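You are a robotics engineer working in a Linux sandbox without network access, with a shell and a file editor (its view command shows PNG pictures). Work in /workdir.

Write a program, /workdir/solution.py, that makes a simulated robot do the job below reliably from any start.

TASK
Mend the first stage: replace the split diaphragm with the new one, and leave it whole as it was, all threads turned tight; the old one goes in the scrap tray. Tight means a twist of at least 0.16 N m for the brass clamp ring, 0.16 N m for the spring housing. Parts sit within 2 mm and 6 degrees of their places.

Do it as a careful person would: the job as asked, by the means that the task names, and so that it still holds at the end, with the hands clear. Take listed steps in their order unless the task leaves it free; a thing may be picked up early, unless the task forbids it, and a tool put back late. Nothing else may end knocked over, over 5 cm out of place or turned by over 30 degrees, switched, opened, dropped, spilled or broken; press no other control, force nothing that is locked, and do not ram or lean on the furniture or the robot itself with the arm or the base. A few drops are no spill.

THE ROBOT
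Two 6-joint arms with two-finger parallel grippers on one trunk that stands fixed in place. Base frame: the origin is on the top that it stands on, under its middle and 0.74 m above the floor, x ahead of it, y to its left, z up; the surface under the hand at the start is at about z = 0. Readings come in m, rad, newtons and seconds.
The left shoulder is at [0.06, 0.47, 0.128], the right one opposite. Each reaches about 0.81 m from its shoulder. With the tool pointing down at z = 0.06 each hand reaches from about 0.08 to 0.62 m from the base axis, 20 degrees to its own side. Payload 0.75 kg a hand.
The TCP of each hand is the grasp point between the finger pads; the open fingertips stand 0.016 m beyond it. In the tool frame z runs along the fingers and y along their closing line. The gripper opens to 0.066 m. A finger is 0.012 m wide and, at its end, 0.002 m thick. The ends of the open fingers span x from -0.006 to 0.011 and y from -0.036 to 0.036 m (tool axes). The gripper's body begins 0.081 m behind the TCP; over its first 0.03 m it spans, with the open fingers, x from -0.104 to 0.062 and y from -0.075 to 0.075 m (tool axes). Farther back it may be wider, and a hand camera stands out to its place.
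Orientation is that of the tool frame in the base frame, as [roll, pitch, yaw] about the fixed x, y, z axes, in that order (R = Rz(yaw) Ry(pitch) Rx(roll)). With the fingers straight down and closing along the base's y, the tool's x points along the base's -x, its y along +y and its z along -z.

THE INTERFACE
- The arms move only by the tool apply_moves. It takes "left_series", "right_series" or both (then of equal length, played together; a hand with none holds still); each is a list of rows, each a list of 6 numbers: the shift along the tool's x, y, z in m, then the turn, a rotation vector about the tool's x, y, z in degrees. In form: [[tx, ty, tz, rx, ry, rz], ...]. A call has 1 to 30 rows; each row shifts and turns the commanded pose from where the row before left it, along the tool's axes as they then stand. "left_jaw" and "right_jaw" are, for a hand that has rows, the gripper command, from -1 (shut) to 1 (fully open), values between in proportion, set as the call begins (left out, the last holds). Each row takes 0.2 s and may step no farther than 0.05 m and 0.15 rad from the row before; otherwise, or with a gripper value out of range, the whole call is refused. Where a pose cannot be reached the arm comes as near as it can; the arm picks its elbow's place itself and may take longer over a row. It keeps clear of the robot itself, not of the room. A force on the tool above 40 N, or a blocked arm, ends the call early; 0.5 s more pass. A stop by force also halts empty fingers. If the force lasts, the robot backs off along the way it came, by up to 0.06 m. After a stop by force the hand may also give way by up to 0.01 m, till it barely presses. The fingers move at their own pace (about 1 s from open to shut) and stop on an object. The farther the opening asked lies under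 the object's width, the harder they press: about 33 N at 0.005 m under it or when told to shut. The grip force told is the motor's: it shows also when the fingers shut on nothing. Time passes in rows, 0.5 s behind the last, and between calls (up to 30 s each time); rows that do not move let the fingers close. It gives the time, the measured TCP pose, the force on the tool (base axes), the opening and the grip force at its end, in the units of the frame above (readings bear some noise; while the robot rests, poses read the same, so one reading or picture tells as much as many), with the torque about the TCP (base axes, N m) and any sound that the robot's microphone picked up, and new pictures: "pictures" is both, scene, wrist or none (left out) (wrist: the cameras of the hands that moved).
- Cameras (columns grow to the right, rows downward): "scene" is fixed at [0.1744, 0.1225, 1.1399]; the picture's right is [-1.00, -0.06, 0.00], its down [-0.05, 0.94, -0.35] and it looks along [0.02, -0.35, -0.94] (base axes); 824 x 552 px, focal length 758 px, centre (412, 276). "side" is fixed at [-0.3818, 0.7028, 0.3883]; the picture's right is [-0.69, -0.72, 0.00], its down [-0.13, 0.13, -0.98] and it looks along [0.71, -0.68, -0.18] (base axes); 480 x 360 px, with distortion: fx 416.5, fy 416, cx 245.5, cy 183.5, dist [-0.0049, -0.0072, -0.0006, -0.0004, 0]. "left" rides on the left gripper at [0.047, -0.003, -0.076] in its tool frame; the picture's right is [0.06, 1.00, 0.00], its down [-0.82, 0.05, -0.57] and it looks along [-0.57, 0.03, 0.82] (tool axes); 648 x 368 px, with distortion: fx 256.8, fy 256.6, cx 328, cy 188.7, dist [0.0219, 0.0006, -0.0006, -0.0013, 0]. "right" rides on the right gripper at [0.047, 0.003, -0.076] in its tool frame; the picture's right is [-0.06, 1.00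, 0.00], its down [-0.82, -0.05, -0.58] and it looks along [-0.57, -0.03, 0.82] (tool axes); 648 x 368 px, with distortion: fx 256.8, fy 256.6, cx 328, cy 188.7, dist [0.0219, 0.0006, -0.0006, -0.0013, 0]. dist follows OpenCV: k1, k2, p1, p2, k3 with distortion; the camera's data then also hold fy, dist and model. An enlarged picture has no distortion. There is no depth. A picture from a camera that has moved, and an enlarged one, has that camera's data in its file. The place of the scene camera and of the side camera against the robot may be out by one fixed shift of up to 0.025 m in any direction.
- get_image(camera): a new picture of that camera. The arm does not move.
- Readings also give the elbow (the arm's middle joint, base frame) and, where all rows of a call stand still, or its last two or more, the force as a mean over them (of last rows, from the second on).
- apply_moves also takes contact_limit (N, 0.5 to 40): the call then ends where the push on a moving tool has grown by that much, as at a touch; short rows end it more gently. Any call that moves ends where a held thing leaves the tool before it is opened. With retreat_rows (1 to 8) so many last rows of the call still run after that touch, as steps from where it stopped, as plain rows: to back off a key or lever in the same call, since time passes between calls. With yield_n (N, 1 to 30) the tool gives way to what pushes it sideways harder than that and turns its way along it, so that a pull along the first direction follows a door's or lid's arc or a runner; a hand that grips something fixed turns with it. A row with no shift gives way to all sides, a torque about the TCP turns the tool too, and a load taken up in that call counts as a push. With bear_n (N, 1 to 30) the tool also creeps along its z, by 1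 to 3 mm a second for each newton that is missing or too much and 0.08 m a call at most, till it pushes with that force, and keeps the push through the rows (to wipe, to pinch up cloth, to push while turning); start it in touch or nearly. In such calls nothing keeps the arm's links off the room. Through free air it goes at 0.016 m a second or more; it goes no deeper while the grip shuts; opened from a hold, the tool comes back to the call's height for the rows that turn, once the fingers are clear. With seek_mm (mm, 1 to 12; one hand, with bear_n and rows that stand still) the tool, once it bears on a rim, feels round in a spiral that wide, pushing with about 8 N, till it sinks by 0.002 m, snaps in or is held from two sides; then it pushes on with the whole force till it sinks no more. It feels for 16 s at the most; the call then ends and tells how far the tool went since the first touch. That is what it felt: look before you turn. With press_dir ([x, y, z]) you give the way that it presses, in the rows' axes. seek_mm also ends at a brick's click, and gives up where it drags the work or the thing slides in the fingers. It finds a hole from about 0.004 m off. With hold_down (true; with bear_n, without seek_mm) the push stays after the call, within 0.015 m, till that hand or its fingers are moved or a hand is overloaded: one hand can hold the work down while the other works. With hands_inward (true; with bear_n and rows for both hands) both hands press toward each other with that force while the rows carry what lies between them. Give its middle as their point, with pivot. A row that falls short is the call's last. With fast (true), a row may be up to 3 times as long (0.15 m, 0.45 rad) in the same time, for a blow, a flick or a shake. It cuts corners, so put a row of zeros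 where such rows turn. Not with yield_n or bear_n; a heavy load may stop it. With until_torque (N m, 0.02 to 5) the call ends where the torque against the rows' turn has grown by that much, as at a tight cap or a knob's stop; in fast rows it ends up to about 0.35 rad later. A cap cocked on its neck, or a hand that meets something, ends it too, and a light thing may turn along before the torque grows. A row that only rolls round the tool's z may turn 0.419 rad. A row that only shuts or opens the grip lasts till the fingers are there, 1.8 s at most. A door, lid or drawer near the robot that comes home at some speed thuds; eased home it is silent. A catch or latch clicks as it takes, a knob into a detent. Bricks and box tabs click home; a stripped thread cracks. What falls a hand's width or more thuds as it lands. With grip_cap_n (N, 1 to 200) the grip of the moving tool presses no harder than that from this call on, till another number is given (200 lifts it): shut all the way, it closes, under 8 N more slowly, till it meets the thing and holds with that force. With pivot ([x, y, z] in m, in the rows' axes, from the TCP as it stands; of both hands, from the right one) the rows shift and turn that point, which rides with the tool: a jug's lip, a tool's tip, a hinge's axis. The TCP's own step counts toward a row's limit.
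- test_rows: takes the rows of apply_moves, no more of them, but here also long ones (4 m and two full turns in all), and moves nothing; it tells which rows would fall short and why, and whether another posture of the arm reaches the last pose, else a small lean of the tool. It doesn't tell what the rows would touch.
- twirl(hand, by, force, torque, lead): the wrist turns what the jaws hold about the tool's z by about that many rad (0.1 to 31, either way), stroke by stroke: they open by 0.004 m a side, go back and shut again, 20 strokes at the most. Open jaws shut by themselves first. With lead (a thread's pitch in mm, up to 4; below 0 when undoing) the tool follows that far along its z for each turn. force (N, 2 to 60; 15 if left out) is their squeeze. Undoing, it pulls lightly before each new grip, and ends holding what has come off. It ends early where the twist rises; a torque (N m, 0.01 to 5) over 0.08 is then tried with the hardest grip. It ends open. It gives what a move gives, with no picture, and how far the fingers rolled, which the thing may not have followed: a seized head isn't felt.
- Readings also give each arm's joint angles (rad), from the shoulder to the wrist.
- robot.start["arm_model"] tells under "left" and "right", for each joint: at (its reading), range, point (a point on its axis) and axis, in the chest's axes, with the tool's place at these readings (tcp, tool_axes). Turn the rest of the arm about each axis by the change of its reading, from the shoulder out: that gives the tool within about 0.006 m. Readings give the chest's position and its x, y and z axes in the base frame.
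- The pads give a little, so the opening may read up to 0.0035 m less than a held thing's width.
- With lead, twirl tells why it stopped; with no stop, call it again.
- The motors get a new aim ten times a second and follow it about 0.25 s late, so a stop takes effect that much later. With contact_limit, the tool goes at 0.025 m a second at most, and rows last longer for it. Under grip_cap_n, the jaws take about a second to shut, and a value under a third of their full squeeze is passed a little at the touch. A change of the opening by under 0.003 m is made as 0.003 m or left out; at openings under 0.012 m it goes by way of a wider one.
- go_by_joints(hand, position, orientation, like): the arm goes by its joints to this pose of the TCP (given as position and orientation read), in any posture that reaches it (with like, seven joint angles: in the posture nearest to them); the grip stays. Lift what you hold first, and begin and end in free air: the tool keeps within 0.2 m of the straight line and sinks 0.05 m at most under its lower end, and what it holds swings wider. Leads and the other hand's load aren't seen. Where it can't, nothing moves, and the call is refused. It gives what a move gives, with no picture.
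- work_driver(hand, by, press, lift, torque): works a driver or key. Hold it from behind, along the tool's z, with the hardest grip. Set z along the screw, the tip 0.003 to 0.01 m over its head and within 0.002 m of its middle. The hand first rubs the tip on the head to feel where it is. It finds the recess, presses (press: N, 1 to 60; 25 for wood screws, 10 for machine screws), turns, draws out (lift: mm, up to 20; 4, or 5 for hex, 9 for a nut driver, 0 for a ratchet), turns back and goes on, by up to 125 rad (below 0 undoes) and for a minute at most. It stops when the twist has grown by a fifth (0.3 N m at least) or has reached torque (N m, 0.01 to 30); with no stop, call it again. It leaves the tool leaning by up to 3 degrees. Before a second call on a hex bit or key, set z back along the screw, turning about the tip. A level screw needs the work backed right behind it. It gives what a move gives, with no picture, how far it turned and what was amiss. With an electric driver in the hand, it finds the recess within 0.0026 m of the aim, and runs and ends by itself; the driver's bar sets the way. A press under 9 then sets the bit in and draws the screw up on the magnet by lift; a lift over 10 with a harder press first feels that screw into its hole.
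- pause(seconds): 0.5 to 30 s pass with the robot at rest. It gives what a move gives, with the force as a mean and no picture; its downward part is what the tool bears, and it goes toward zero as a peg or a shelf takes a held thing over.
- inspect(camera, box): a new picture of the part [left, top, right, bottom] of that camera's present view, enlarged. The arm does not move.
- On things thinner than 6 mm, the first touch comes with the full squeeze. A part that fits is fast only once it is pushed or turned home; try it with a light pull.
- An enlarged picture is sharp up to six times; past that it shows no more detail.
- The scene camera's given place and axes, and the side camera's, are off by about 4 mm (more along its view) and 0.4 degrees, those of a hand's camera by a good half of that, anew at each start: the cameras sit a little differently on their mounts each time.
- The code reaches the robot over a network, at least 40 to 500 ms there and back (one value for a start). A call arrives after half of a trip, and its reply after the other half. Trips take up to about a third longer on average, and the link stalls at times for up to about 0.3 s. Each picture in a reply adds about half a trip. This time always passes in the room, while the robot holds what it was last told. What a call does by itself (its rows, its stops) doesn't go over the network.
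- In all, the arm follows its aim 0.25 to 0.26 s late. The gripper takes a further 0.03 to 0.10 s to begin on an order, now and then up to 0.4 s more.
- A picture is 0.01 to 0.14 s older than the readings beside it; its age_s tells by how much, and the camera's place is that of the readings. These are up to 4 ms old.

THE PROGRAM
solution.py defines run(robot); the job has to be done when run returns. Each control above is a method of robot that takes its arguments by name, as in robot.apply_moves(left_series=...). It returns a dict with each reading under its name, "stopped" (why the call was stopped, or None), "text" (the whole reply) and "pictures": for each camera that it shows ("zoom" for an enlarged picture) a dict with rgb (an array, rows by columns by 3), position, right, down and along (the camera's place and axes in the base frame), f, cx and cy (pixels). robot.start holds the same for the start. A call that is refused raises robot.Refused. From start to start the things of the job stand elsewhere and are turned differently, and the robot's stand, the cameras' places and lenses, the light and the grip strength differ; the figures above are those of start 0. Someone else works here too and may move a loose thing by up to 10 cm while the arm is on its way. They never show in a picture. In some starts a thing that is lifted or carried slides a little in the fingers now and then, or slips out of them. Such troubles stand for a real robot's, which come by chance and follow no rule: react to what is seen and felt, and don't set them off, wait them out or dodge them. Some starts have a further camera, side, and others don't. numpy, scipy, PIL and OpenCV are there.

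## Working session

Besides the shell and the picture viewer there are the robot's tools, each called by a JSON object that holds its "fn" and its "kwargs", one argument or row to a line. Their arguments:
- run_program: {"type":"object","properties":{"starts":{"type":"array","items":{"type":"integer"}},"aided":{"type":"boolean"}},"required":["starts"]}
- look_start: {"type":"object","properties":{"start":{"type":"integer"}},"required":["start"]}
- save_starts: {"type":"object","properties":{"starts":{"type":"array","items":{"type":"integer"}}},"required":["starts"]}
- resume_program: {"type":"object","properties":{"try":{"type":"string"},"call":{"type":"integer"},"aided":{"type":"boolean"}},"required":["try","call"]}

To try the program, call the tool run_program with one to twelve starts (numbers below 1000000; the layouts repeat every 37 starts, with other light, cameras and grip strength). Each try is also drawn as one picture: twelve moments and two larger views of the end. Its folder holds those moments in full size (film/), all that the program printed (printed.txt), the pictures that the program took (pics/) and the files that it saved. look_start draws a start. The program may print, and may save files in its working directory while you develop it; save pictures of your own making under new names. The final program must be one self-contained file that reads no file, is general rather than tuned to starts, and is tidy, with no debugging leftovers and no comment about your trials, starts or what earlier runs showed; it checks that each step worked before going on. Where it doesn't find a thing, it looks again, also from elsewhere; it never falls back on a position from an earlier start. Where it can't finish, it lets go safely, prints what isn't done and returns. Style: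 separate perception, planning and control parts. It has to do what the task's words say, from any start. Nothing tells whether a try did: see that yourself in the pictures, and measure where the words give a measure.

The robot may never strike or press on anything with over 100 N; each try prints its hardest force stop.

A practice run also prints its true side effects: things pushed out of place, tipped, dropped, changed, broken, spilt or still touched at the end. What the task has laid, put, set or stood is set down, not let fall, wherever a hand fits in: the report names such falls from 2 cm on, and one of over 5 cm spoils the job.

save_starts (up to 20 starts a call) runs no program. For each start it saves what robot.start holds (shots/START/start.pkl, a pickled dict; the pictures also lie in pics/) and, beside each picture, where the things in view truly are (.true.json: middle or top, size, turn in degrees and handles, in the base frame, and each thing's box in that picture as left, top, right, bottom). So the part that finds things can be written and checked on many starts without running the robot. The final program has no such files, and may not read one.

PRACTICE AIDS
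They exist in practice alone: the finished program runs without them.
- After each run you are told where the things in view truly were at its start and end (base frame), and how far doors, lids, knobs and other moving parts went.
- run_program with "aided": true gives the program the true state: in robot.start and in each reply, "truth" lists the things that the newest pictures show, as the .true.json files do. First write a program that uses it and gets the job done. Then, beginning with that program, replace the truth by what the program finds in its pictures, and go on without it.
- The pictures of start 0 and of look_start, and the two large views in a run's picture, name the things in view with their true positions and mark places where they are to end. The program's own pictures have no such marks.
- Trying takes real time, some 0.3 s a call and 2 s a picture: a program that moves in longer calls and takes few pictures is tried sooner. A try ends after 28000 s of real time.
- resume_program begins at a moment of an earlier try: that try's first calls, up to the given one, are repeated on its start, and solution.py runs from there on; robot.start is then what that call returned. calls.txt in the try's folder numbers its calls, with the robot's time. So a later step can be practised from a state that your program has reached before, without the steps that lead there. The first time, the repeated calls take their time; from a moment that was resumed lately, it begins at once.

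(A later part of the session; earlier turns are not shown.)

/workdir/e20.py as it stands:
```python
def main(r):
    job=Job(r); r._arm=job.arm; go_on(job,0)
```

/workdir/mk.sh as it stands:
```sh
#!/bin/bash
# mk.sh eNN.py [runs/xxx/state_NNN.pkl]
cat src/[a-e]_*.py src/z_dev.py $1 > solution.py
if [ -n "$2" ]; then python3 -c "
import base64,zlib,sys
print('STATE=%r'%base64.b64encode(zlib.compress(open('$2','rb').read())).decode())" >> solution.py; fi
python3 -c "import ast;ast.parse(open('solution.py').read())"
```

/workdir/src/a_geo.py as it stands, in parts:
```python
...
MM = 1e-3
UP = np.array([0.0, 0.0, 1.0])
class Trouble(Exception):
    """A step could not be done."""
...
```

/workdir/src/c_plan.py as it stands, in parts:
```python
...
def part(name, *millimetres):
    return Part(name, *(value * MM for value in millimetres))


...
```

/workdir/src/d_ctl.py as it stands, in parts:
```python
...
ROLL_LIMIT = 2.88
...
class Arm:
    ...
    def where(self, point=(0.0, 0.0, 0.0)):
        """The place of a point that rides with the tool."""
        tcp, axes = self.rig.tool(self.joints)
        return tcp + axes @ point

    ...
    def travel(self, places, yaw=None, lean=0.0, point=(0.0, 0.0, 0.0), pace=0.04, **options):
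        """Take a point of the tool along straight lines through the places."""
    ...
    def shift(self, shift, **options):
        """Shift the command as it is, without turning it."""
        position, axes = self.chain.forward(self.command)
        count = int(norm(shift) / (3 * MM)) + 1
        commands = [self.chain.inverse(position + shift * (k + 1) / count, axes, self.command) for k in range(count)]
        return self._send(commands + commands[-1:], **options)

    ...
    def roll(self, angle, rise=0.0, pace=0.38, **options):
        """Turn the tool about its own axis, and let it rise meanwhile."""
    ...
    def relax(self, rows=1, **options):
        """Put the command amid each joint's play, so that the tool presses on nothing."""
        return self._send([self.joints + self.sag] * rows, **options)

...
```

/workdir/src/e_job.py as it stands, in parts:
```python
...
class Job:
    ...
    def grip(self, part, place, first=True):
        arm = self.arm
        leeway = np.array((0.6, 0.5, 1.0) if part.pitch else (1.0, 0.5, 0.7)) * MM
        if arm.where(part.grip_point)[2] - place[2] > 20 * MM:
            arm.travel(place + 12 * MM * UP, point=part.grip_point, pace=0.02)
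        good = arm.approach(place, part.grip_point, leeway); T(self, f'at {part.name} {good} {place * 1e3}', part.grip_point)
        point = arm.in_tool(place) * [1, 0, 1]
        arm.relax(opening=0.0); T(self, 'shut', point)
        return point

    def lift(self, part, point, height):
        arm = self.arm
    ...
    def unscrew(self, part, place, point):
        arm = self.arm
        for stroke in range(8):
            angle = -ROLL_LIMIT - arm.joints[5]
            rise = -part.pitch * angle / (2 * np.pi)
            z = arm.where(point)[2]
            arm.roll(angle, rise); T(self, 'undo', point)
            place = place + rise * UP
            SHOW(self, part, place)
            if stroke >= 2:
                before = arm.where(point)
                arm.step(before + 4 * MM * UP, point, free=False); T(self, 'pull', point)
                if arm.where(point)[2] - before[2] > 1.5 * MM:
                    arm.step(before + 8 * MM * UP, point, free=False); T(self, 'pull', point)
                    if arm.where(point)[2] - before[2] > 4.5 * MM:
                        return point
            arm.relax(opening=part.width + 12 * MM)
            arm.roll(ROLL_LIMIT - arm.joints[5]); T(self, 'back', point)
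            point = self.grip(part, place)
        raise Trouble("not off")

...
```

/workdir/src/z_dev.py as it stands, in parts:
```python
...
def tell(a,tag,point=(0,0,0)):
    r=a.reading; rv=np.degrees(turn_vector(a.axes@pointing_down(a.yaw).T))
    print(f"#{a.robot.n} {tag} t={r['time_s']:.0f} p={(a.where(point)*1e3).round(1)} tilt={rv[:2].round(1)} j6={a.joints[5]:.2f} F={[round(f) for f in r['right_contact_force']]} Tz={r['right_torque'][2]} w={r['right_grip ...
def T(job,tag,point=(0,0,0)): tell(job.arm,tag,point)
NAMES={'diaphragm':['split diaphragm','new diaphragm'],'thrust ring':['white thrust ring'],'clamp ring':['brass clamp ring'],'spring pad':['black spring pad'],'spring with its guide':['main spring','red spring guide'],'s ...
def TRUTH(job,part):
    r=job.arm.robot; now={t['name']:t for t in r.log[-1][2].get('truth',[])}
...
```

{"fn": "run_program", "kwargs": {
  "starts": [0,1,2],
  "aided": true
}}

```text
start 0: the program ran to its end; ended at 560 s after 388 calls; force stops 13, the hardest at 46 N; side effects: none; picture: runs/015_start0/film.png
truly, at the start (base frame, m): first stage body middle [0.273, -0.318, 0.045], turned -115.0 degrees; new diaphragm middle [0.281, -0.492, 0.023], turned -112.0 degrees; spring housing middle [0.273, -0.318, 0.108], turned -115.0 degrees; reducer scrap top [0.303, -0.118, 0.004], turned -102.0 degrees; orange towel middle [0.248, 0.31, 0.019], its own corners [[0.218, 0.262, 0.003], [0.162, 0.346, 0.003], [0.197, 0.359, 0.04], [0.371, 0.225, 0.003]], 36% lying open; first stage leaflet middle [0.485, -0.27, 0.133], turned -87.0 degrees; new part board middle [0.278, -0.49, 0.009], turned -112.0 degrees
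truly, at the end (base frame, m): first stage body middle [0.197, -0.088, 0.045], turned 111.0 degrees; new diaphragm middle [0.337, -0.274, 0.006], turned 6.0 degrees; spring housing middle [0.197, -0.088, 0.113], turned -174.0 degrees; reducer scrap top [0.323, -0.132, 0.004], turned -95.0 degrees; new part board middle [0.277, -0.49, 0.009], turned -112.0 degrees; first stage leaflet middle [0.486, -0.27, 0.133], turned -87.0 degrees; scrap tray middle [0.323, -0.132, 0.011], turned -95.0 degrees; orange towel middle [0.248, 0.31, 0.019], its own corners [[0.218, 0.262, 0.003], [0.162, 0.346, 0.003], [0.197, 0.359, 0.04], [0.371, 0.225, 0.003]], 36% lying open

start 1: the program ran to its end; ended at 586 s after 427 calls; force stops 8, the hardest at 46 N; side effects: reducer scrap was pushed out of place; picture: runs/015_start1/film.png
truly, at the start (base frame, m): first stage body middle [0.291, -0.348, 0.045], turned -81.0 degrees; new diaphragm middle [0.314, -0.532, 0.023], turned -89.0 degrees; spring housing middle [0.291, -0.348, 0.108], turned -81.0 degrees; reducer scrap top [0.319, -0.114, 0.004], turned -79.0 degrees; first stage leaflet middle [0.508, -0.288, 0.133], turned -93.0 degrees; orange towel middle [0.247, 0.31, 0.019], its own corners [[0.218, 0.262, 0.003], [0.162, 0.346, 0.003], [0.197, 0.359, 0.04], [0.371, 0.226, 0.003]], 36% lying open; scrap tray middle [0.319, -0.114, 0.011], turned -79.0 degrees; new part board middle [0.31, -0.532, 0.009], turned -89.0 degrees
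truly, at the end (base frame, m): first stage body middle [0.197, -0.075, 0.045], turned 156.0 degrees; new diaphragm middle [0.315, -0.533, 0.023], turned -90.0 degrees; spring housing middle [0.197, -0.075, 0.113], turned -169.0 degrees; reducer scrap top [0.398, -0.094, 0.004], turned -94.0 degrees; new part board middle [0.311, -0.533, 0.009], turned -89.0 degrees; first stage leaflet middle [0.521, -0.291, 0.133], turned -96.0 degrees; scrap tray middle [0.398, -0.094, 0.011], turned -94.0 degrees; orange towel middle [0.247, 0.31, 0.019], its own corners [[0.218, 0.262, 0.003], [0.162, 0.346, 0.003], [0.197, 0.359, 0.04], [0.371, 0.226, 0.003]], 36% lying open

start 2: the program ran to its end; ended at 804 s after 540 calls; force stops 31, the hardest at 60 N; side effects: none; picture: runs/015_start2/film.png
truly, at the start (base frame, m): first stage body middle [0.275, -0.31, 0.045], turned -82.0 degrees; new diaphragm middle [0.299, -0.526, 0.023], turned -57.0 degrees; spring housing middle [0.275, -0.31, 0.108], turned -82.0 degrees; reducer scrap top [0.311, -0.133, 0.004], turned -91.0 degrees; orange towel middle [0.248, 0.31, 0.019], its own corners [[0.218, 0.262, 0.003], [0.162, 0.346, 0.003], [0.197, 0.359, 0.04], [0.371, 0.225, 0.003]], 36% lying open; first stage leaflet middle [0.505, -0.304, 0.133], turned -98.0 degrees; scrap tray middle [0.311, -0.133, 0.011], turned -91.0 degrees; new part board middle [0.296, -0.528, 0.009], turned -57.0 degrees
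truly, at the end (base frame, m): first stage body middle [0.176, -0.255, 0.045], turned -91.0 degrees; new diaphragm middle [0.274, -0.315, 0.006], turned 68.0 degrees; spring housing middle [0.176, -0.255, 0.111], turned -3.0 degrees; reducer scrap top [0.307, -0.133, 0.004], turned -92.0 degrees; scrap tray middle [0.307, -0.133, 0.011], turned -92.0 degrees; new part board middle [0.294, -0.528, 0.009], turned -57.0 degrees; first stage leaflet middle [0.505, -0.304, 0.133], turned -98.0 degrees; orange towel middle [0.248, 0.31, 0.019], its own corners [[0.218, 0.262, 0.003], [0.162, 0.346, 0.003], [0.197, 0.359, 0.04], [0.371, 0.225, 0.003]], 36% lying open
```

```bash
cd /workdir && sed -n 1,75p runs/015_start0/out.txt | cut -c1-200
```

```text
== mark 0 stage stage 0
#1 survey t=2 p=[ 272.  -330.   267.8] tilt=[-0.1 14.5] j6=0.52 F=[2, 0, 5] Tz=0.06 w=66.1 g=0  
#4 view t=5 p=[ 284.1 -212.1  198.3] tilt=[-0.4  0.1] j6=2.57 F=[-6, -6, -4] Tz=-0.01 w=66.1 g=0  
[ 0.272 -0.311  1.133] 1.1954545454545455
#6 view t=9 p=[ 275.9 -349.9  203.8] tilt=[ 0.2 -0.5] j6=-1.19 F=[8, 5, 2] Tz=-0.03 w=66.1 g=0  
[ 0.273 -0.313  1.154] 1.0606060606060606
#8 view t=12 p=[ 248.9 -313.1  172.7] tilt=[-0.2  0.2] j6=0.73 F=[2, 0, 5] Tz=0.05 w=66.1 g=0  
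[ 0.273 -0.313  1.154] 1.0318181818181817
#10 parking t=16 p=[ 209.6 -115.6  168.8] tilt=[-0.5 17.3] j6=1.04 F=[-6, -9, -3] Tz=0.06 w=66.1 g=0  
[ 0.273 -0.313  1.152] 1.029109589041096 [ -0.      1.11   -0.92   42.284 -10.532 -26.265  -0.337  -1.344   0.47    1.5     3.874   0.191   0.53 ]
{'spring with its guide': array([ 0.12, -0.27,  0.  ]), 'thrust ring': array([ 0.13, -0.22,  0.  ]), 'spring pad': array([ 0.15, -0.18,  0.  ]), 'clamp ring': array([ 0.17, -0.14,  0.  ]), 'spring hou
== mark 17 stage stage 1
#19 hover spring housing t=21 p=[ 272.2 -313.9  156.1] tilt=[ 0.4 -0.7] j6=0.02 F=[1, 2, 6] Tz=-0.07 w=66.1 g=0  
holder [ 0.273 -0.313  1.152] 65
  #21 truth spring [273, -318, 72] yaw -115 tilt 0 ; first [273, -318, 0] yaw -115 tilt 0
#26 at spring housing True [ 272.977 -312.915   72.   ] t=27 p=[ 273.1 -312.7   72.2] tilt=[0.  0.2] j6=0.03 F=[2, 0, 6] Tz=0.05 w=66.1 g=0  
#27 shut t=29 p=[ 272.9 -312.6   71.7] tilt=[0.1 0.1] j6=0.03 F=[1, 0, 0] Tz=0.01 w=48.1 g=33  
  #28 truth spring [273, -318, 72] yaw -115 tilt 0 ; first [273, -318, 0] yaw -115 tilt 0
#29 undo t=31 p=[ 272.9 -312.8   72.1] tilt=[-0.1  0.5] j6=-2.87 F=[0, 0, 2] Tz=-0.06 w=48.1 g=33  
  #30 truth spring [273, -318, 73] yaw 51 tilt 0 ; first [273, -318, 0] yaw -115 tilt 0
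#32 back t=36 p=[ 272.1 -311.7   72.2] tilt=[-0.1  0.5] j6=2.87 F=[2, 3, 1] Tz=0.02 w=60.0 g=0  
#33 at spring housing True [ 272.977 -312.915   72.695] t=37 p=[ 273.2 -312.6   72.4] tilt=[0.  0.3] j6=2.88 F=[3, 3, 1] Tz=-0.04 w=60.0 g=0  
#34 shut t=38 p=[ 272.9 -312.8   72.6] tilt=[0.  0.3] j6=2.88 F=[6, 2, 0] Tz=0.04 w=47.3 g=33  
#35 undo t=42 p=[ 272.9 -312.7   73.5] tilt=[0.  0.3] j6=-2.87 F=[3, 2, 0] Tz=-0.08 w=47.3 g=33  
  #36 truth spring [273, -318, 74] yaw 21 tilt 0 ; first [273, -318, 0] yaw -115 tilt 0
#38 back t=47 p=[ 272.3 -312.    73.5] tilt=[0.  0.3] j6=2.87 F=[0, 0, -1] Tz=0.03 w=60.3 g=0  
#42 at spring housing False [ 272.977 -312.915   74.07 ] t=51 p=[ 273.8 -313.    73.8] tilt=[0.4 0.3] j6=2.87 F=[3, 0, 2] Tz=0.03 w=60.3 g=0  
#43 shut t=52 p=[ 272.8 -312.4   74.1] tilt=[0.4 0.3] j6=2.87 F=[6, 2, -1] Tz=-0.02 w=48.1 g=33  
#44 undo t=56 p=[ 273.  -312.5   74.6] tilt=[0.3 0.3] j6=-2.86 F=[2, 0, -1] Tz=-0.08 w=48.1 g=33  
  #45 truth spring [273, -318, 76] yaw -10 tilt 0 ; first [273, -318, 0] yaw -115 tilt 0
#46 pull t=58 p=[ 270.3 -313.3   76. ] tilt=[0.  1.1] j6=-2.88 F=[-2, -1, -18] Tz=0.02 w=48.1 g=32  
#48 back t=63 p=[ 269.6 -312.5   77.1] tilt=[-0.1  1.1] j6=2.87 F=[3, 2, 1] Tz=-0.01 w=60.0 g=0  
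#50 at spring housing True [ 272.977 -312.915   75.443] t=65 p=[ 273.  -313.    75.6] tilt=[0. 1.] j6=2.87 F=[-5, -3, 0] Tz=-0.06 w=60.0 g=0  
#51 shut t=66 p=[ 272.  -310.8   75. ] tilt=[0.4 1.2] j6=2.87 F=[0, 4, 1] Tz=-0.07 w=47.6 g=33  
#52 undo t=70 p=[ 272.  -312.4   75.9] tilt=[0.1 1.2] j6=-2.86 F=[-4, 2, -4] Tz=-0.04 w=47.6 g=32  
  #53 truth spring [270, -318, 77] yaw -45 tilt 0 ; first [270, -318, 0] yaw -114 tilt 0
#54 pull t=72 p=[ 271.4 -313.1   77.1] tilt=[-0.2  1.4] j6=-2.87 F=[-1, -2, -19] Tz=-0.01 w=47.6 g=32  
#55 pull t=73 p=[ 270.3 -314.    80.4] tilt=[-0.8  2. ] j6=-2.88 F=[-1, -1, -23] Tz=0.06 w=47.6 g=32  
#56 lift t=75 p=[ 270.1 -314.7   86.6] tilt=[-0.6  0.8] j6=-2.86 F=[10, 7, -21] Tz=0.01 w=47.6 g=32  
#57 lift t=77 p=[ 266.3 -317.6  143.3] tilt=[-1.3  1.5] j6=-2.86 F=[4, 1, -34] Tz=0.07 w=47.3 g=32  
  #58 truth spring [267, -322, 133] yaw -46 tilt 1 ; first [267, -322, 55] yaw -114 tilt 1
#60 over spot t=82 p=[193.4 -58.4  78.3] tilt=[ 4.6 -2.4] j6=0.03 F=[-2, -6, -7] Tz=0.06 w=48.7 g=33 stopped in row 20 (right hand): the force on the tool passed its limit at 40 N (the readings are fr
  #61 truth spring [192, -65, 83] yaw -177 tilt 10 ; first [198, -75, -1] yaw 113 tilt 10
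#68 over t=108 p=[203.5 -39.1  64.8] tilt=[ 36.8 -15.6] j6=0.42 F=[-1, -3, -1] Tz=0.24 w=44.1 g=31 stopped in row 18 (right hand): the force on the tool passed its limit at 46 N (the readings are from
#69 down t=112 p=[191.5 -65.   67.7] tilt=[ 37.  -15.6] j6=0.47 F=[9, 20, -2] Tz=0.11 w=44.4 g=32  stops so far: 8, the hardest at 46 N
#70 open t=112 p=[190.6 -67.   67.1] tilt=[ 36.6 -15.1] j6=0.41 F=[-2, -2, -1] Tz=0.02 w=66.1 g=0  stops so far: 8, the hardest at 46 N
#71 up t=115 p=[183.5 -85.6 126. ] tilt=[-0.6  0. ] j6=-0.05 F=[-4, -10, -4] Tz=0.02 w=66.1 g=0  stops so far: 8, the hardest at 46 N
  #72 truth spring [192, -70, 82] yaw -179 tilt 10 ; first [197, -80, -1] yaw 114 tilt 10
== mark 72 stage stage 2
#74 hover spring with its guide t=119 p=[ 275.1 -311.7  158.4] tilt=[-0.6 -2. ] j6=0.06 F=[1, 2, 5] Tz=-0.03 w=66.1 g=0  stops so far: 8, the hardest at 46 N
holder [ 0.273 -0.313  1.152] 0
  #76 truth first [197, -80, -1] yaw 114 tilt 10
#81 at spring with its guide True [ 272.977 -312.915  102.   ] t=125 p=[ 272.7 -312.5  102. ] tilt=[-0.2 -0. ] j6=0.04 F=[2, -1, 4] Tz=0.01 w=66.1 g=0  stops so far: 8, the hardest at 46 N
#82 shut t=126 p=[ 272.9 -313.   101.9] tilt=[-0.3 -0.1] j6=0.04 F=[1, 1, -1] Tz=0.01 w=0.0 g=22  stops so far: 8, the hardest at 46 N
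  #83 truth first [197, -80, -1] yaw 114 tilt 10
#84 lift t=128 p=[ 272.1 -313.1  115.7] tilt=[ 0.  -0.3] j6=0.04 F=[0, 0, -7] Tz=0.01 w=0.0 g=23  stops so far: 8, the hardest at 46 N
#85 lift t=129 p=[ 273.2 -312.6  127.1] tilt=[ 0.  -0.3] j6=0.03 F=[0, 0, -6] Tz=-0.01 w=0.0 g=23  stops so far: 8, the hardest at 46 N
  #86 truth first [197, -80, -1] yaw 114 tilt 10
#88 over spot t=133 p=[ 118.7 -274.2   17.7] tilt=[-0.5  1.5] j6=-0.00 F=[0, 2, 6] Tz=-0.04 w=0.0 g=23  stops so far: 8, the hardest at 46 N
  #89 truth first [197, -80, -1] yaw 114 tilt 10
#93 over t=139 p=[ 119.8 -269.9    3.2] tilt=[-0.6  1.3] j6=0.00 F=[1, 1, 6] Tz=-0.01 w=0.0 g=23  stops so far: 8, the hardest at 46 N
#94 down t=140 p=[ 120.  -269.9    1.2] tilt=[-0.6  1.4] j6=0.00 F=[-1, 2, 5] Tz=-0.04 w=0.0 g=23  stops so far: 8, the hardest at 46 N
#95 down t=141 p=[ 120.1 -270.4   -1.1] tilt=[-0.5  1.3] j6=0.00 F=[0, 3, 4] Tz=-0.05 w=0.0 g=23  stops so far: 8, the hardest at 46 N
#96 down t=142 p=[ 120.  -269.9   -3.3] tilt=[-0.5  1.3] j6=0.00 F=[2, 1, 5] Tz=-0.04 w=0.0 g=22  stops so far: 8, the hardest at 46 N
#97 down t=142 p=[ 120.  -269.9   -3.5] tilt=[-0.5  1.3] j6=0.00 F=[-2, 0, 24] Tz=-0.01 w=0.0 g=23  stops so far: 8, the hardest at 46 N
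#98 open t=144 p=[ 119.1 -269.6   -2.9] tilt=[-0.4  1.1] j6=0.01 F=[-1, 0, -3] Tz=-0.02 w=66.1 g=0  stops so far: 8, the hardest at 46 N
#99 up t=145 p=[ 118.5 -268.9   42.7] tilt=[0.2 0.2] j6=0.03 F=[1, 0, -7] Tz=0.02 w=66.1 g=0  stops so far: 8, the hardest at 46 N
  #100 truth first [197, -80, -1] yaw 114 tilt 10
== mark 100 stage stage 3
#102 hover spring pad t=150 p=[ 277.4 -313.3  124. ] tilt=[-1.3 -1.2] j6=0.04 F=[1, 2, 5] Tz=-0.02 w=66.1 g=0  stops so far: 8, the hardest at 46 N
holder [ 0.273 -0.313  1.152] 0
  #104 truth first [197, -80, -1] yaw 114 tilt 10
#108 at spring pad True [ 272.977 -312.915   94.   ] t=155 p=[ 273.5 -313.    94. ] tilt=[-1.4 -1.2] j6=0.06 F=[0, 1, 6] Tz=-0.07 w=66.1 g=0  stops so far: 8, the hardest at 46 N
#109 shut t=156 p=[ 273.  -312.8   93.9] tilt=[-1.5 -1.3] j6=0.07 F=[1, 0, -2] Tz=0.02 w=0.0 g=25  stops so far: 8, the hardest at 46 N
  #110 truth first [197, -80, -1] yaw 114 tilt 10
```

```bash
cd /workdir && python3 - <<'E'
s=open('src/e_job.py').read()
a=s.index("            if stroke >= 2:"); b=s.index("            arm.relax(opening=part.width + 12 * MM)\n            arm.roll(ROLL_LIMIT")
s=s[:a]+'''            if stroke >= 5:
                arm.travel(arm.where(point) + 2.2 * MM * UP, point=point, free=False, rest=2); T(self, 'pull', point)
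                before = arm.where(point)
                arm.shift(1.8 * MM * UP); T(self, 'pull', point)
                if arm.where(point)[2] - before[2] > 1.2 * MM:
                    return point
'''+s[b:]
s=s.replace('''        arm.relax(opening=0.0); T(self, 'shut', point)
''','''        arm.relax(opening=0.0); T(self, 'shut', point)
        if abs(arm.opening - part.width) > 3 * MM:
            raise Trouble("grip")
''')
s=s.replace('''        leeway = np.array((0.6, 0.5, 1.0) if part.pitch else (1.0, 0.5, 0.7)) * MM''','''        leeway = np.array(((0.6, 0.5, 1.0) if first else (0.9, 0.9, 1.0)) if part.pitch else (1.0, 0.5, 0.7)) * MM''')
s=s.replace("            point = self.grip(part, place)\n","            point = self.grip(part, place, False)\n")
open('src/e_job.py','w').write(s)
s=open('src/z_dev.py').read()
s=s.replace("def T(job,tag,point=(0,0,0)): tell(job.arm,tag,point)","def T(job,tag,point=(0,0,0)):\n    tell(job.arm,tag,point)\n    if 'passed its limit' in (job.arm.reading['stopped'] or '') and 'force' in job.arm.reading['stopped'] or job.arm.reading['right_contact_force'][2]<-24: raise Trouble('dev stop')")
open('src/z_dev.py','w').write(s)
E
./mk.sh e20.py
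```

```text
(no output)
```

{"fn": "run_program", "kwargs": {
  "starts": [0,1,2],
  "aided": true
}}

```text
start 0: the program ran to its end; ended at 152 s after 116 calls; force stops 0; side effects: reducer pad is still touched; picture: runs/016_start0/film.png
truly, at the start (base frame, m): first stage body middle [0.273, -0.318, 0.045], turned -115.0 degrees; new diaphragm middle [0.281, -0.492, 0.023], turned -112.0 degrees; spring housing middle [0.273, -0.318, 0.108], turned -115.0 degrees; reducer scrap top [0.303, -0.118, 0.004], turned -102.0 degrees; orange towel middle [0.248, 0.31, 0.019], its own corners [[0.218, 0.262, 0.003], [0.162, 0.346, 0.003], [0.197, 0.359, 0.04], [0.371, 0.225, 0.003]], 36% lying open; first stage leaflet middle [0.485, -0.27, 0.133], turned -87.0 degrees; new part board middle [0.278, -0.49, 0.009], turned -112.0 degrees
truly, at the end (base frame, m): first stage body middle [0.273, -0.318, 0.045], turned -115.0 degrees; new diaphragm middle [0.281, -0.492, 0.023], turned -112.0 degrees; white thrust ring middle [0.273, -0.318, 0.092], turned -115.0 degrees; black spring pad middle [0.273, -0.318, 0.103], turned -115.0 degrees; main spring middle [0.121, -0.274, 0.014], turned -78.0 degrees; red spring guide middle [0.121, -0.274, 0.03], turned -78.0 degrees; brass clamp ring middle [0.273, -0.318, 0.091], turned -115.0 degrees; spring housing middle [0.194, -0.073, 0.036], turned 129.0 degrees; split diaphragm middle [0.273, -0.318, 0.091], turned -115.0 degrees; reducer scrap top [0.303, -0.118, 0.004], turned -102.0 degrees; first stage leaflet middle [0.485, -0.27, 0.133], turned -87.0 degrees; new part board middle [0.278, -0.49, 0.009], turned -112.0 degrees; scrap tray middle [0.303, -0.118, 0.011], turned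 -102.0 degrees; orange towel middle [0.248, 0.31, 0.019], its own corners [[0.218, 0.262, 0.003], [0.162, 0.346, 0.003], [0.197, 0.359, 0.04], [0.371, 0.225, 0.003]], 36% lying open

start 1: the program ran to its end; ended at 126 s after 83 calls; force stops 0; side effects: reducer housing is still touched; picture: runs/016_start1/film.png
truly, at the start (base frame, m): first stage body middle [0.291, -0.348, 0.045], turned -81.0 degrees; new diaphragm middle [0.314, -0.532, 0.023], turned -89.0 degrees; spring housing middle [0.291, -0.348, 0.108], turned -81.0 degrees; reducer scrap top [0.319, -0.114, 0.004], turned -79.0 degrees; first stage leaflet middle [0.508, -0.288, 0.133], turned -93.0 degrees; orange towel middle [0.247, 0.31, 0.019], its own corners [[0.218, 0.262, 0.003], [0.162, 0.346, 0.003], [0.197, 0.359, 0.04], [0.371, 0.226, 0.003]], 36% lying open; scrap tray middle [0.319, -0.114, 0.011], turned -79.0 degrees; new part board middle [0.31, -0.532, 0.009], turned -89.0 degrees
truly, at the end (base frame, m): first stage body middle [0.291, -0.348, 0.045], turned -81.0 degrees; new diaphragm middle [0.314, -0.532, 0.023], turned -89.0 degrees; spring housing middle [0.291, -0.348, 0.114], turned -128.0 degrees; reducer scrap top [0.319, -0.114, 0.004], turned -79.0 degrees; new part board middle [0.31, -0.532, 0.009], turned -89.0 degrees; first stage leaflet middle [0.508, -0.288, 0.133], turned -93.0 degrees; scrap tray middle [0.319, -0.114, 0.011], turned -79.0 degrees; orange towel middle [0.247, 0.31, 0.019], its own corners [[0.218, 0.262, 0.003], [0.162, 0.346, 0.003], [0.197, 0.359, 0.04], [0.371, 0.226, 0.003]], 36% lying open

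start 2: the program ran to its end; ended at 153 s after 98 calls; force stops 0; side effects: reducer housing is still touched; picture: runs/016_start2/film.png
truly, at the start (base frame, m): first stage body middle [0.275, -0.31, 0.045], turned -82.0 degrees; new diaphragm middle [0.299, -0.526, 0.023], turned -57.0 degrees; spring housing middle [0.275, -0.31, 0.108], turned -82.0 degrees; reducer scrap top [0.311, -0.133, 0.004], turned -91.0 degrees; orange towel middle [0.248, 0.31, 0.019], its own corners [[0.218, 0.262, 0.003], [0.162, 0.346, 0.003], [0.197, 0.359, 0.04], [0.371, 0.225, 0.003]], 36% lying open; first stage leaflet middle [0.505, -0.304, 0.133], turned -98.0 degrees; scrap tray middle [0.311, -0.133, 0.011], turned -91.0 degrees; new part board middle [0.296, -0.528, 0.009], turned -57.0 degrees
truly, at the end (base frame, m): first stage body middle [0.293, -0.295, 0.045], turned -74.0 degrees; new diaphragm middle [0.299, -0.526, 0.023], turned -57.0 degrees; spring housing middle [0.293, -0.295, 0.114], turned -94.0 degrees; reducer scrap top [0.311, -0.133, 0.004], turned -91.0 degrees; scrap tray middle [0.311, -0.133, 0.011], turned -91.0 degrees; first stage leaflet middle [0.505, -0.304, 0.133], turned -98.0 degrees; new part board middle [0.296, -0.528, 0.009], turned -57.0 degrees; orange towel middle [0.248, 0.31, 0.019], its own corners [[0.218, 0.262, 0.003], [0.162, 0.346, 0.003], [0.197, 0.359, 0.04], [0.371, 0.225, 0.003]], 36% lying open
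```

```bash
cd /workdir && sed -n '34,200p' runs/016_start0/out.txt | cut -c1-170 | grep -v "^  File\|^    " ; echo; tail -24 runs/016_start1/out.txt | cut -c1-170| grep -v "^  File\|^    "; echo; sed -n '12,200p' runs/016_start2/out.txt | cut -c1-170| grep -v "^  File\|^    "
```

```text
#52 undo t=71 p=[ 273.  -312.5   76.4] tilt=[0.2 0.3] j6=-2.87 F=[2, 3, -4] Tz=-0.05 w=47.8 g=32  
  #53 truth spring [273, -318, 77] yaw -41 tilt 0 ; first [273, -318, 0] yaw -115 tilt 0
#55 back t=76 p=[ 272.7 -312.3   76.9] tilt=[0.4 0.3] j6=2.87 F=[4, 2, -1] Tz=-0.04 w=60.0 g=0  
#55 at spring housing True [ 273.143 -312.843   76.816] t=76 p=[ 272.8 -312.1   77. ] tilt=[0.4 0.3] j6=2.87 F=[4, 2, -1] Tz=-0.04 w=60.0 g=0  
#56 shut t=78 p=[ 272.8 -312.7   76.8] tilt=[0.4 0.2] j6=2.86 F=[5, 5, 0] Tz=-0.02 w=47.6 g=33  
#57 undo t=81 p=[ 272.6 -312.4   77.9] tilt=[0.5 0.4] j6=-2.87 F=[2, 1, 0] Tz=-0.05 w=47.6 g=33  
  #58 truth spring [272, -318, 78] yaw -71 tilt 1 ; first [273, -318, 0] yaw -115 tilt 0
#60 back t=86 p=[ 272.3 -312.2   78.4] tilt=[0.6 0.4] j6=2.87 F=[4, 2, -1] Tz=0.01 w=60.6 g=0  
#61 at spring housing True [ 273.143 -312.843   78.187] t=87 p=[ 273.1 -313.    78.4] tilt=[0.6 0.4] j6=2.87 F=[4, 4, -1] Tz=-0.03 w=60.6 g=0  
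#62 shut t=88 p=[ 273.3 -312.8   78.3] tilt=[0.7 0.4] j6=2.87 F=[1, 0, 0] Tz=0.0 w=48.1 g=32  
#63 undo t=92 p=[ 272.6 -312.9   79.2] tilt=[0.7 0.6] j6=-2.87 F=[3, 4, 0] Tz=0.0 w=48.1 g=33  
  #64 truth spring [273, -318, 79] yaw -101 tilt 1 ; first [273, -318, 0] yaw -115 tilt 0
#65 pull t=93 p=[ 272.4 -313.    83.8] tilt=[ 0.2 -0.1] j6=-2.86 F=[0, -1, -8] Tz=-0.02 w=48.1 g=33  
#66 pull t=94 p=[ 272.6 -312.9   85.1] tilt=[ 0.2 -0. ] j6=-2.86 F=[0, -1, -9] Tz=0.03 w=48.1 g=33  
#67 lift t=96 p=[ 271.6 -313.4   98.7] tilt=[ 0.2 -0. ] j6=-2.86 F=[-1, 0, -8] Tz=-0.07 w=48.1 g=33  
#68 lift t=98 p=[ 272.2 -313.4  153.1] tilt=[-0.1 -0.2] j6=-2.86 F=[0, -1, -8] Tz=0.04 w=48.1 g=32  
  #69 truth spring [272, -318, 153] yaw -101 tilt 1 ; first [273, -318, 0] yaw -115 tilt 0
#71 over spot t=103 p=[191.1 -72.2  13.8] tilt=[-0.9  0.2] j6=0.04 F=[2, 2, 3] Tz=-0.02 w=48.1 g=33  
  #72 truth spring [194, -77, 14] yaw 129 tilt 1 ; first [273, -318, 0] yaw -115 tilt 0
#77 over t=109 p=[189.8 -69.2   3.8] tilt=[-1.5  0.4] j6=0.04 F=[-4, -11, -2] Tz=0.02 w=48.1 g=33  
#78 down t=110 p=[190.2 -69.5   1.6] tilt=[-1.6  0.4] j6=0.04 F=[-2, -6, 0] Tz=-0.08 w=48.1 g=33  
#79 down t=111 p=[190.4 -69.1   0.5] tilt=[-1.6  0.4] j6=0.04 F=[-4, -8, 2] Tz=-0.07 w=48.1 g=33  
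#80 down t=112 p=[190.7 -67.8   0.3] tilt=[-1.4  0.3] j6=0.04 F=[-2, -6, 2] Tz=-0.06 w=48.1 g=33  
#81 open t=113 p=[191.  -67.4   0.3] tilt=[-1.3  0.3] j6=0.04 F=[-1, 0, -1] Tz=0.02 w=66.1 g=0  
#82 up t=115 p=[191.  -66.5  69.1] tilt=[-0.2  0.1] j6=0.02 F=[-1, 0, -7] Tz=-0.01 w=66.1 g=0  
  #83 truth spring [194, -73, 0] yaw 129 tilt 0 ; first [273, -318, 0] yaw -115 tilt 0
== mark 83 stage stage 2
#85 hover spring with its guide t=119 p=[ 273.1 -311.   154.4] tilt=[ 1.  -0.5] j6=0.02 F=[1, 1, 5] Tz=-0.01 w=66.1 g=0  
holder [ 0.273 -0.313  1.154] 81
  #87 truth main [273, -318, 102] yaw -115 tilt 0 ; red [272, -318, 124] yaw -114 tilt 0 ; first [273, -318, 0] yaw -115 tilt 0
#91 at spring with its guide True [ 273.191 -312.792  102.   ] t=125 p=[ 273.  -312.7  102.3] tilt=[-0.2  0.2] j6=0.03 F=[1, 1, 5] Tz=-0.07 w=66.1 g=0  
#92 shut t=126 p=[ 273.5 -312.9  102. ] tilt=[-0.3  0.1] j6=0.03 F=[-1, -1, 0] Tz=-0.01 w=17.4 g=33  
  #93 truth main [273, -318, 102] yaw -115 tilt 0 ; red [273, -318, 124] yaw -114 tilt 0 ; first [273, -318, 0] yaw -115 tilt 0
#94 lift t=128 p=[ 273.5 -312.7  114.9] tilt=[ 0.1 -0.3] j6=0.03 F=[0, -1, -7] Tz=0.01 w=17.4 g=32  
#95 lift t=129 p=[ 272.3 -313.4  127.8] tilt=[ 0.1 -0.2] j6=0.03 F=[0, 0, -7] Tz=-0.02 w=17.4 g=33  
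  #96 truth main [272, -319, 127] yaw -115 tilt 1 ; red [271, -319, 150] yaw -114 tilt 1 ; first [273, -318, 0] yaw -115 tilt 0
#97 over spot t=132 p=[ 120.8 -271.8   18.4] tilt=[-0.6 -0.2] j6=0.04 F=[2, 1, 5] Tz=-0.05 w=17.4 g=33  
  #98 truth main [121, -276, 18] yaw -78 tilt 0 ; red [121, -276, 41] yaw -78 tilt 0 ; first [273, -318, 0] yaw -115 tilt 0
#102 over t=137 p=[ 119.6 -270.4    3.6] tilt=[-0.6 -0.3] j6=0.05 F=[2, 1, 5] Tz=-0.03 w=17.4 g=33  
#103 down t=138 p=[ 120.1 -269.9    0.5] tilt=[-0.6 -0.3] j6=0.05 F=[-1, 1, 5] Tz=-0.09 w=17.4 g=33  
#104 down t=139 p=[ 120.4 -269.8    0.1] tilt=[-0.4 -0.4] j6=0.05 F=[-4, -2, 20] Tz=-0.02 w=17.4 g=33  
#105 open t=140 p=[ 121.2 -270.2   -1.4] tilt=[-0.6 -0.3] j6=0.04 F=[2, 1, -4] Tz=-0.02 w=66.1 g=0  
#106 up t=142 p=[ 121.9 -268.5   44.3] tilt=[0.3 0. ] j6=0.02 F=[-1, 0, -8] Tz=0.06 w=66.1 g=0  
  #107 truth main [121, -274, 0] yaw -78 tilt 0 ; red [121, -274, 23] yaw -78 tilt 0 ; first [273, -318, 0] yaw -115 tilt 0
== mark 107 stage stage 3
#109 hover spring pad t=146 p=[ 273.9 -311.6  122.6] tilt=[-0.1  0.6] j6=0.02 F=[0, 1, 5] Tz=-0.05 w=66.1 g=0  
holder [ 0.273 -0.313  1.154] 80
  #111 truth black [273, -318, 94] yaw -115 tilt 0 ; first [273, -318, 0] yaw -115 tilt 0
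#115 at spring pad True [ 273.118 -312.84    94.   ] t=151 p=[ 273.3 -312.8   94. ] tilt=[-0.2  0.7] j6=0.02 F=[0, 2, 4] Tz=-0.03 w=66.1 g=0  
#116 shut t=152 p=[ 272.9 -312.8   93.8] tilt=[-0.1  0.8] j6=0.02 F=[3, 2, -1] Tz=0.0 w=19.4 g=0  
Traceback (most recent call last):
<run_path>.Trouble: grip

#75 undo t=114 p=[ 294.2 -359.    82.6] tilt=[ 0.2 -0.2] j6=-2.86 F=[-2, 0, -1] Tz=-0.03 w=48.3 g=32  
  #76 truth spring [291, -349, 80] yaw -128 tilt 0 ; first [291, -348, 0] yaw -81 tilt 0
#77 pull t=115 p=[ 293.9 -359.2   85.7] tilt=[0.  0.2] j6=-2.88 F=[-2, -2, -6] Tz=-0.07 w=48.3 g=33  
#78 pull t=117 p=[ 293.7 -359.3   86.8] tilt=[-0.1  0.3] j6=-2.88 F=[-2, 0, -8] Tz=-0.07 w=48.3 g=32  
#80 back t=122 p=[ 293.3 -359.4   88.1] tilt=[-0.1  0.4] j6=2.86 F=[0, 1, -2] Tz=0.02 w=60.2 g=0  
#82 at spring housing True [ 294.573 -358.988   82.329] t=124 p=[ 294.4 -359.4   82.3] tilt=[ 0.4 -0.2] j6=2.87 F=[2, 0, 4] Tz=0.06 w=60.2 g=0  
#83 shut t=126 p=[ 294.5 -358.7   81.8] tilt=[ 0.4 -0.2] j6=2.87 F=[2, 1, 0] Tz=-0.01 w=47.9 g=31  
Traceback (most recent call last):
<run_path>.Trouble: not off

== mark 17 stage stage 1
#19 hover spring housing t=24 p=[ 280.4 -310.7  157. ] tilt=[ 0.5 -0.3] j6=0.09 F=[0, 2, 4] Tz=0.03 w=65.9 g=0  
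holder [ 0.283 -0.312  1.722] 76
  #21 truth spring [275, -310, 72] yaw -82 tilt 0 ; first [275, -310, 0] yaw -82 tilt 0
#25 at spring housing True [ 282.56  -312.375   72.   ] t=31 p=[ 282.4 -312.9   71.7] tilt=[ 0.  -0.1] j6=0.09 F=[2, 0, 4] Tz=-0.03 w=65.9 g=0  
#26 shut t=32 p=[ 282.  -311.6   71.6] tilt=[0.3 0. ] j6=0.09 F=[2, 4, 0] Tz=-0.04 w=47.9 g=32  
  #27 truth spring [275, -310, 72] yaw -82 tilt 0 ; first [275, -310, 0] yaw -82 tilt 0
#28 undo t=35 p=[ 281.5 -311.7   71.8] tilt=[0.1 0.3] j6=-2.87 F=[-2, 2, -4] Tz=-0.11 w=47.7 g=32  
  #29 truth spring [275, -310, 73] yaw 88 tilt 0 ; first [275, -310, 0] yaw -82 tilt 0
#31 back t=40 p=[ 281.7 -310.7   72.8] tilt=[0.4 0.3] j6=2.87 F=[2, 1, -1] Tz=-0.03 w=59.6 g=0  
#32 at spring housing True [ 282.56  -312.375   72.708] t=42 p=[ 282.1 -312.1   72.6] tilt=[0.2 0.5] j6=2.88 F=[2, 2, -4] Tz=-0.1 w=59.6 g=0  
#33 shut t=43 p=[ 281.6 -311.9   72.9] tilt=[0.3 0.6] j6=2.87 F=[0, 1, -1] Tz=0.03 w=48.3 g=33  
#34 undo t=47 p=[ 281.6 -311.8   73.6] tilt=[0.3 0.7] j6=-2.87 F=[-2, -1, 0] Tz=-0.06 w=48.3 g=32  
  #35 truth spring [275, -310, 74] yaw 58 tilt 0 ; first [275, -310, 0] yaw -82 tilt 0
#37 back t=53 p=[ 282.2 -310.7   74.3] tilt=[0.5 0.4] j6=2.87 F=[1, 1, 1] Tz=-0.03 w=60.3 g=0  
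#38 at spring housing True [ 282.56  -312.375   74.082] t=54 p=[ 282.9 -311.9   74.1] tilt=[0.4 0.5] j6=2.88 F=[3, 3, -3] Tz=-0.07 w=60.3 g=0  
#39 shut t=56 p=[ 281.  -311.9   74.3] tilt=[0.7 0.9] j6=2.87 F=[0, 2, 1] Tz=-0.01 w=47.7 g=33  
#40 undo t=60 p=[ 281.1 -311.8   74.8] tilt=[0.6 0.9] j6=-2.87 F=[-2, 2, 0] Tz=-0.09 w=47.5 g=32  
  #41 truth spring [275, -310, 76] yaw 24 tilt 0 ; first [275, -310, 0] yaw -82 tilt 0
#43 back t=65 p=[ 281.8 -311.4   75.4] tilt=[0.7 0.8] j6=2.87 F=[1, -1, -2] Tz=-0.01 w=60.5 g=0  
#44 at spring housing True [ 282.56  -312.375   75.454] t=66 p=[ 282.9 -312.3   75.8] tilt=[0.7 0.7] j6=2.87 F=[0, 0, -4] Tz=-0.07 w=60.5 g=0  
#45 shut t=68 p=[ 281.6 -311.4   75.5] tilt=[1. 1.] j6=2.86 F=[-2, 3, 0] Tz=0.01 w=48.3 g=33  
#46 undo t=72 p=[ 281.9 -311.4   76.3] tilt=[1.  1.1] j6=-2.87 F=[-2, 2, -3] Tz=-0.07 w=47.9 g=31  
  #47 truth spring [275, -310, 77] yaw -4 tilt 0 ; first [275, -310, 0] yaw -82 tilt 0
#49 back t=77 p=[ 281.6 -311.1   77.2] tilt=[1.1 1.1] j6=2.86 F=[1, 1, -1] Tz=-0.01 w=59.8 g=0  
#52 at spring housing True [ 282.56  -312.375   76.825] t=81 p=[ 282.6 -311.5   76.5] tilt=[1.3 0.9] j6=2.87 F=[4, 1, 2] Tz=0.01 w=59.8 g=0  
#53 shut t=82 p=[ 282.1 -310.8   76.8] tilt=[1.5 0.8] j6=2.88 F=[1, 1, 0] Tz=0.02 w=48.3 g=33  
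#54 undo t=86 p=[ 281.8 -311.8   78.1] tilt=[1.3 1.1] j6=-2.88 F=[-2, 0, -3] Tz=-0.02 w=48.3 g=32  
  #55 truth spring [275, -311, 78] yaw -37 tilt 1 ; first [275, -310, 0] yaw -82 tilt 0
#57 back t=92 p=[ 282.3 -310.8   79.8] tilt=[1.4 1.1] j6=2.87 F=[2, 1, 0] Tz=-0.03 w=60.3 g=0  
#58 at spring housing True [ 282.56  -312.375   78.199] t=93 p=[ 283.  -312.9   78.4] tilt=[1.3 1.3] j6=2.87 F=[8, 6, 1] Tz=-0.02 w=60.3 g=0  
#59 shut t=94 p=[ 281.9 -311.1   78.4] tilt=[1.7 1.6] j6=2.87 F=[-2, 2, 1] Tz=0.01 w=47.5 g=33  
#60 undo t=98 p=[ 282.2 -311.2   80.1] tilt=[1.5 1.4] j6=-2.86 F=[-3, -1, -5] Tz=-0.02 w=47.5 g=32  
  #61 truth spring [276, -311, 79] yaw -68 tilt 2 ; first [275, -310, 0] yaw -82 tilt 0
#62 pull t=100 p=[ 281.5 -310.5   84. ] tilt=[ 0.3 -0.2] j6=-2.82 F=[6, 4, -5] Tz=-0.04 w=47.5 g=33  
#63 pull t=101 p=[ 280.5 -311.2   84.1] tilt=[0.  0.1] j6=-2.81 F=[3, 1, -7] Tz=-0.01 w=47.5 g=33  
#65 back t=106 p=[ 280.4 -310.9   85.5] tilt=[0.3 0. ] j6=2.87 F=[2, 1, -1] Tz=-0.04 w=60.5 g=0  
#67 at spring housing True [ 282.56  -312.375   79.571] t=109 p=[ 282.8 -311.7   79.9] tilt=[ 0.8 -0.8] j6=2.87 F=[3, 0, 5] Tz=0.01 w=60.5 g=0  
#68 shut t=111 p=[ 282.1 -311.8   79.3] tilt=[ 0.8 -0.8] j6=2.87 F=[4, 4, -1] Tz=0.01 w=48.3 g=33  
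#69 undo t=114 p=[ 284.  -328.8   81.2] tilt=[-1.3 -0.7] j6=-0.41 F=[-6, -10, 0] Tz=-0.06 w=0.0 g=25 stopped in row 10 (right hand): the held thing left the tool; the com
  #70 truth spring [294, -295, 78] yaw -98 tilt 0 ; first [293, -295, 0] yaw -74 tilt 0
#71 pull t=115 p=[ 285.5 -339.3   82.4] tilt=[-1.8  0.1] j6=-0.43 F=[2, 2, -6] Tz=0.04 w=0.0 g=26  
#72 pull t=116 p=[ 284.4 -340.1   83.7] tilt=[-1.8  0.3] j6=-0.43 F=[1, 1, -7] Tz=-0.01 w=0.0 g=26  
#73 lift t=118 p=[ 285.1 -351.4   94.1] tilt=[-2.1  0.7] j6=-0.45 F=[1, 1, -7] Tz=0.01 w=0.0 g=25  
#74 lift t=120 p=[ 285.  -337.9  152.5] tilt=[ 0.2 -0.3] j6=-0.44 F=[1, 0, -6] Tz=0.06 w=0.0 g=25  
  #75 truth spring [293, -295, 78] yaw -94 tilt 0 ; first [293, -295, 0] yaw -74 tilt 0
#77 over spot t=125 p=[198.7 -87.8  10.6] tilt=[-0.7  1.3] j6=0.07 F=[0, 2, 4] Tz=0.01 w=0.0 g=26  
  #78 truth spring [293, -295, 78] yaw -94 tilt 0 ; first [293, -295, 0] yaw -74 tilt 0
#82 over t=131 p=[200.  -79.5   3.5] tilt=[-1.3  1.4] j6=0.09 F=[-3, -8, -1] Tz=-0.07 w=0.0 g=26  
#83 down t=132 p=[200.5 -78.4   2.1] tilt=[-1.4  1.4] j6=0.09 F=[-3, -9, 2] Tz=-0.03 w=0.0 g=25  
#84 down t=134 p=[200.2 -78.9  -0.1] tilt=[-1.2  1.3] j6=0.09 F=[1, 5, 2] Tz=-0.04 w=0.0 g=26  
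#85 down t=135 p=[200.6 -79.   -2. ] tilt=[-1.   1.2] j6=0.09 F=[1, 3, 3] Tz=-0.04 w=0.0 g=26  
#86 down t=136 p=[200.1 -80.1  -4.7] tilt=[-0.8  1.1] j6=0.09 F=[0, 2, 4] Tz=0.01 w=0.0 g=26  
#87 open t=138 p=[200.3 -80.2  -4.8] tilt=[-0.8  1.1] j6=0.09 F=[-1, -2, -1] Tz=0.06 w=65.7 g=0  
#88 up t=140 p=[201.1 -78.2  63.1] tilt=[-0.6  0.1] j6=0.10 F=[1, 1, -5] Tz=0.01 w=65.7 g=0  
  #89 truth spring [293, -295, 78] yaw -94 tilt 0 ; first [293, -295, 0] yaw -74 tilt 0
== mark 89 stage stage 2
#91 hover spring with its guide t=145 p=[ 285.3 -312.9  158.8] tilt=[ 0.2 -1.6] j6=0.09 F=[0, -2, 2] Tz=-0.01 w=65.7 g=0  
holder [ 0.3   -0.297  1.861] 69
  #93 truth first [293, -295, 0] yaw -74 tilt 0
#97 at spring with its guide True [ 300.381 -296.957  102.   ] t=151 p=[ 300.2 -297.2  101.7] tilt=[ 0.1 -0. ] j6=0.10 F=[1, 1, 4] Tz=0.04 w=65.7 g=0  
#98 shut t=153 p=[ 299.9 -297.1  101.4] tilt=[0.2 0.1] j6=0.10 F=[2, 4, 0] Tz=0.0 w=48.1 g=33  
Traceback (most recent call last):
<run_path>.Trouble: grip
```

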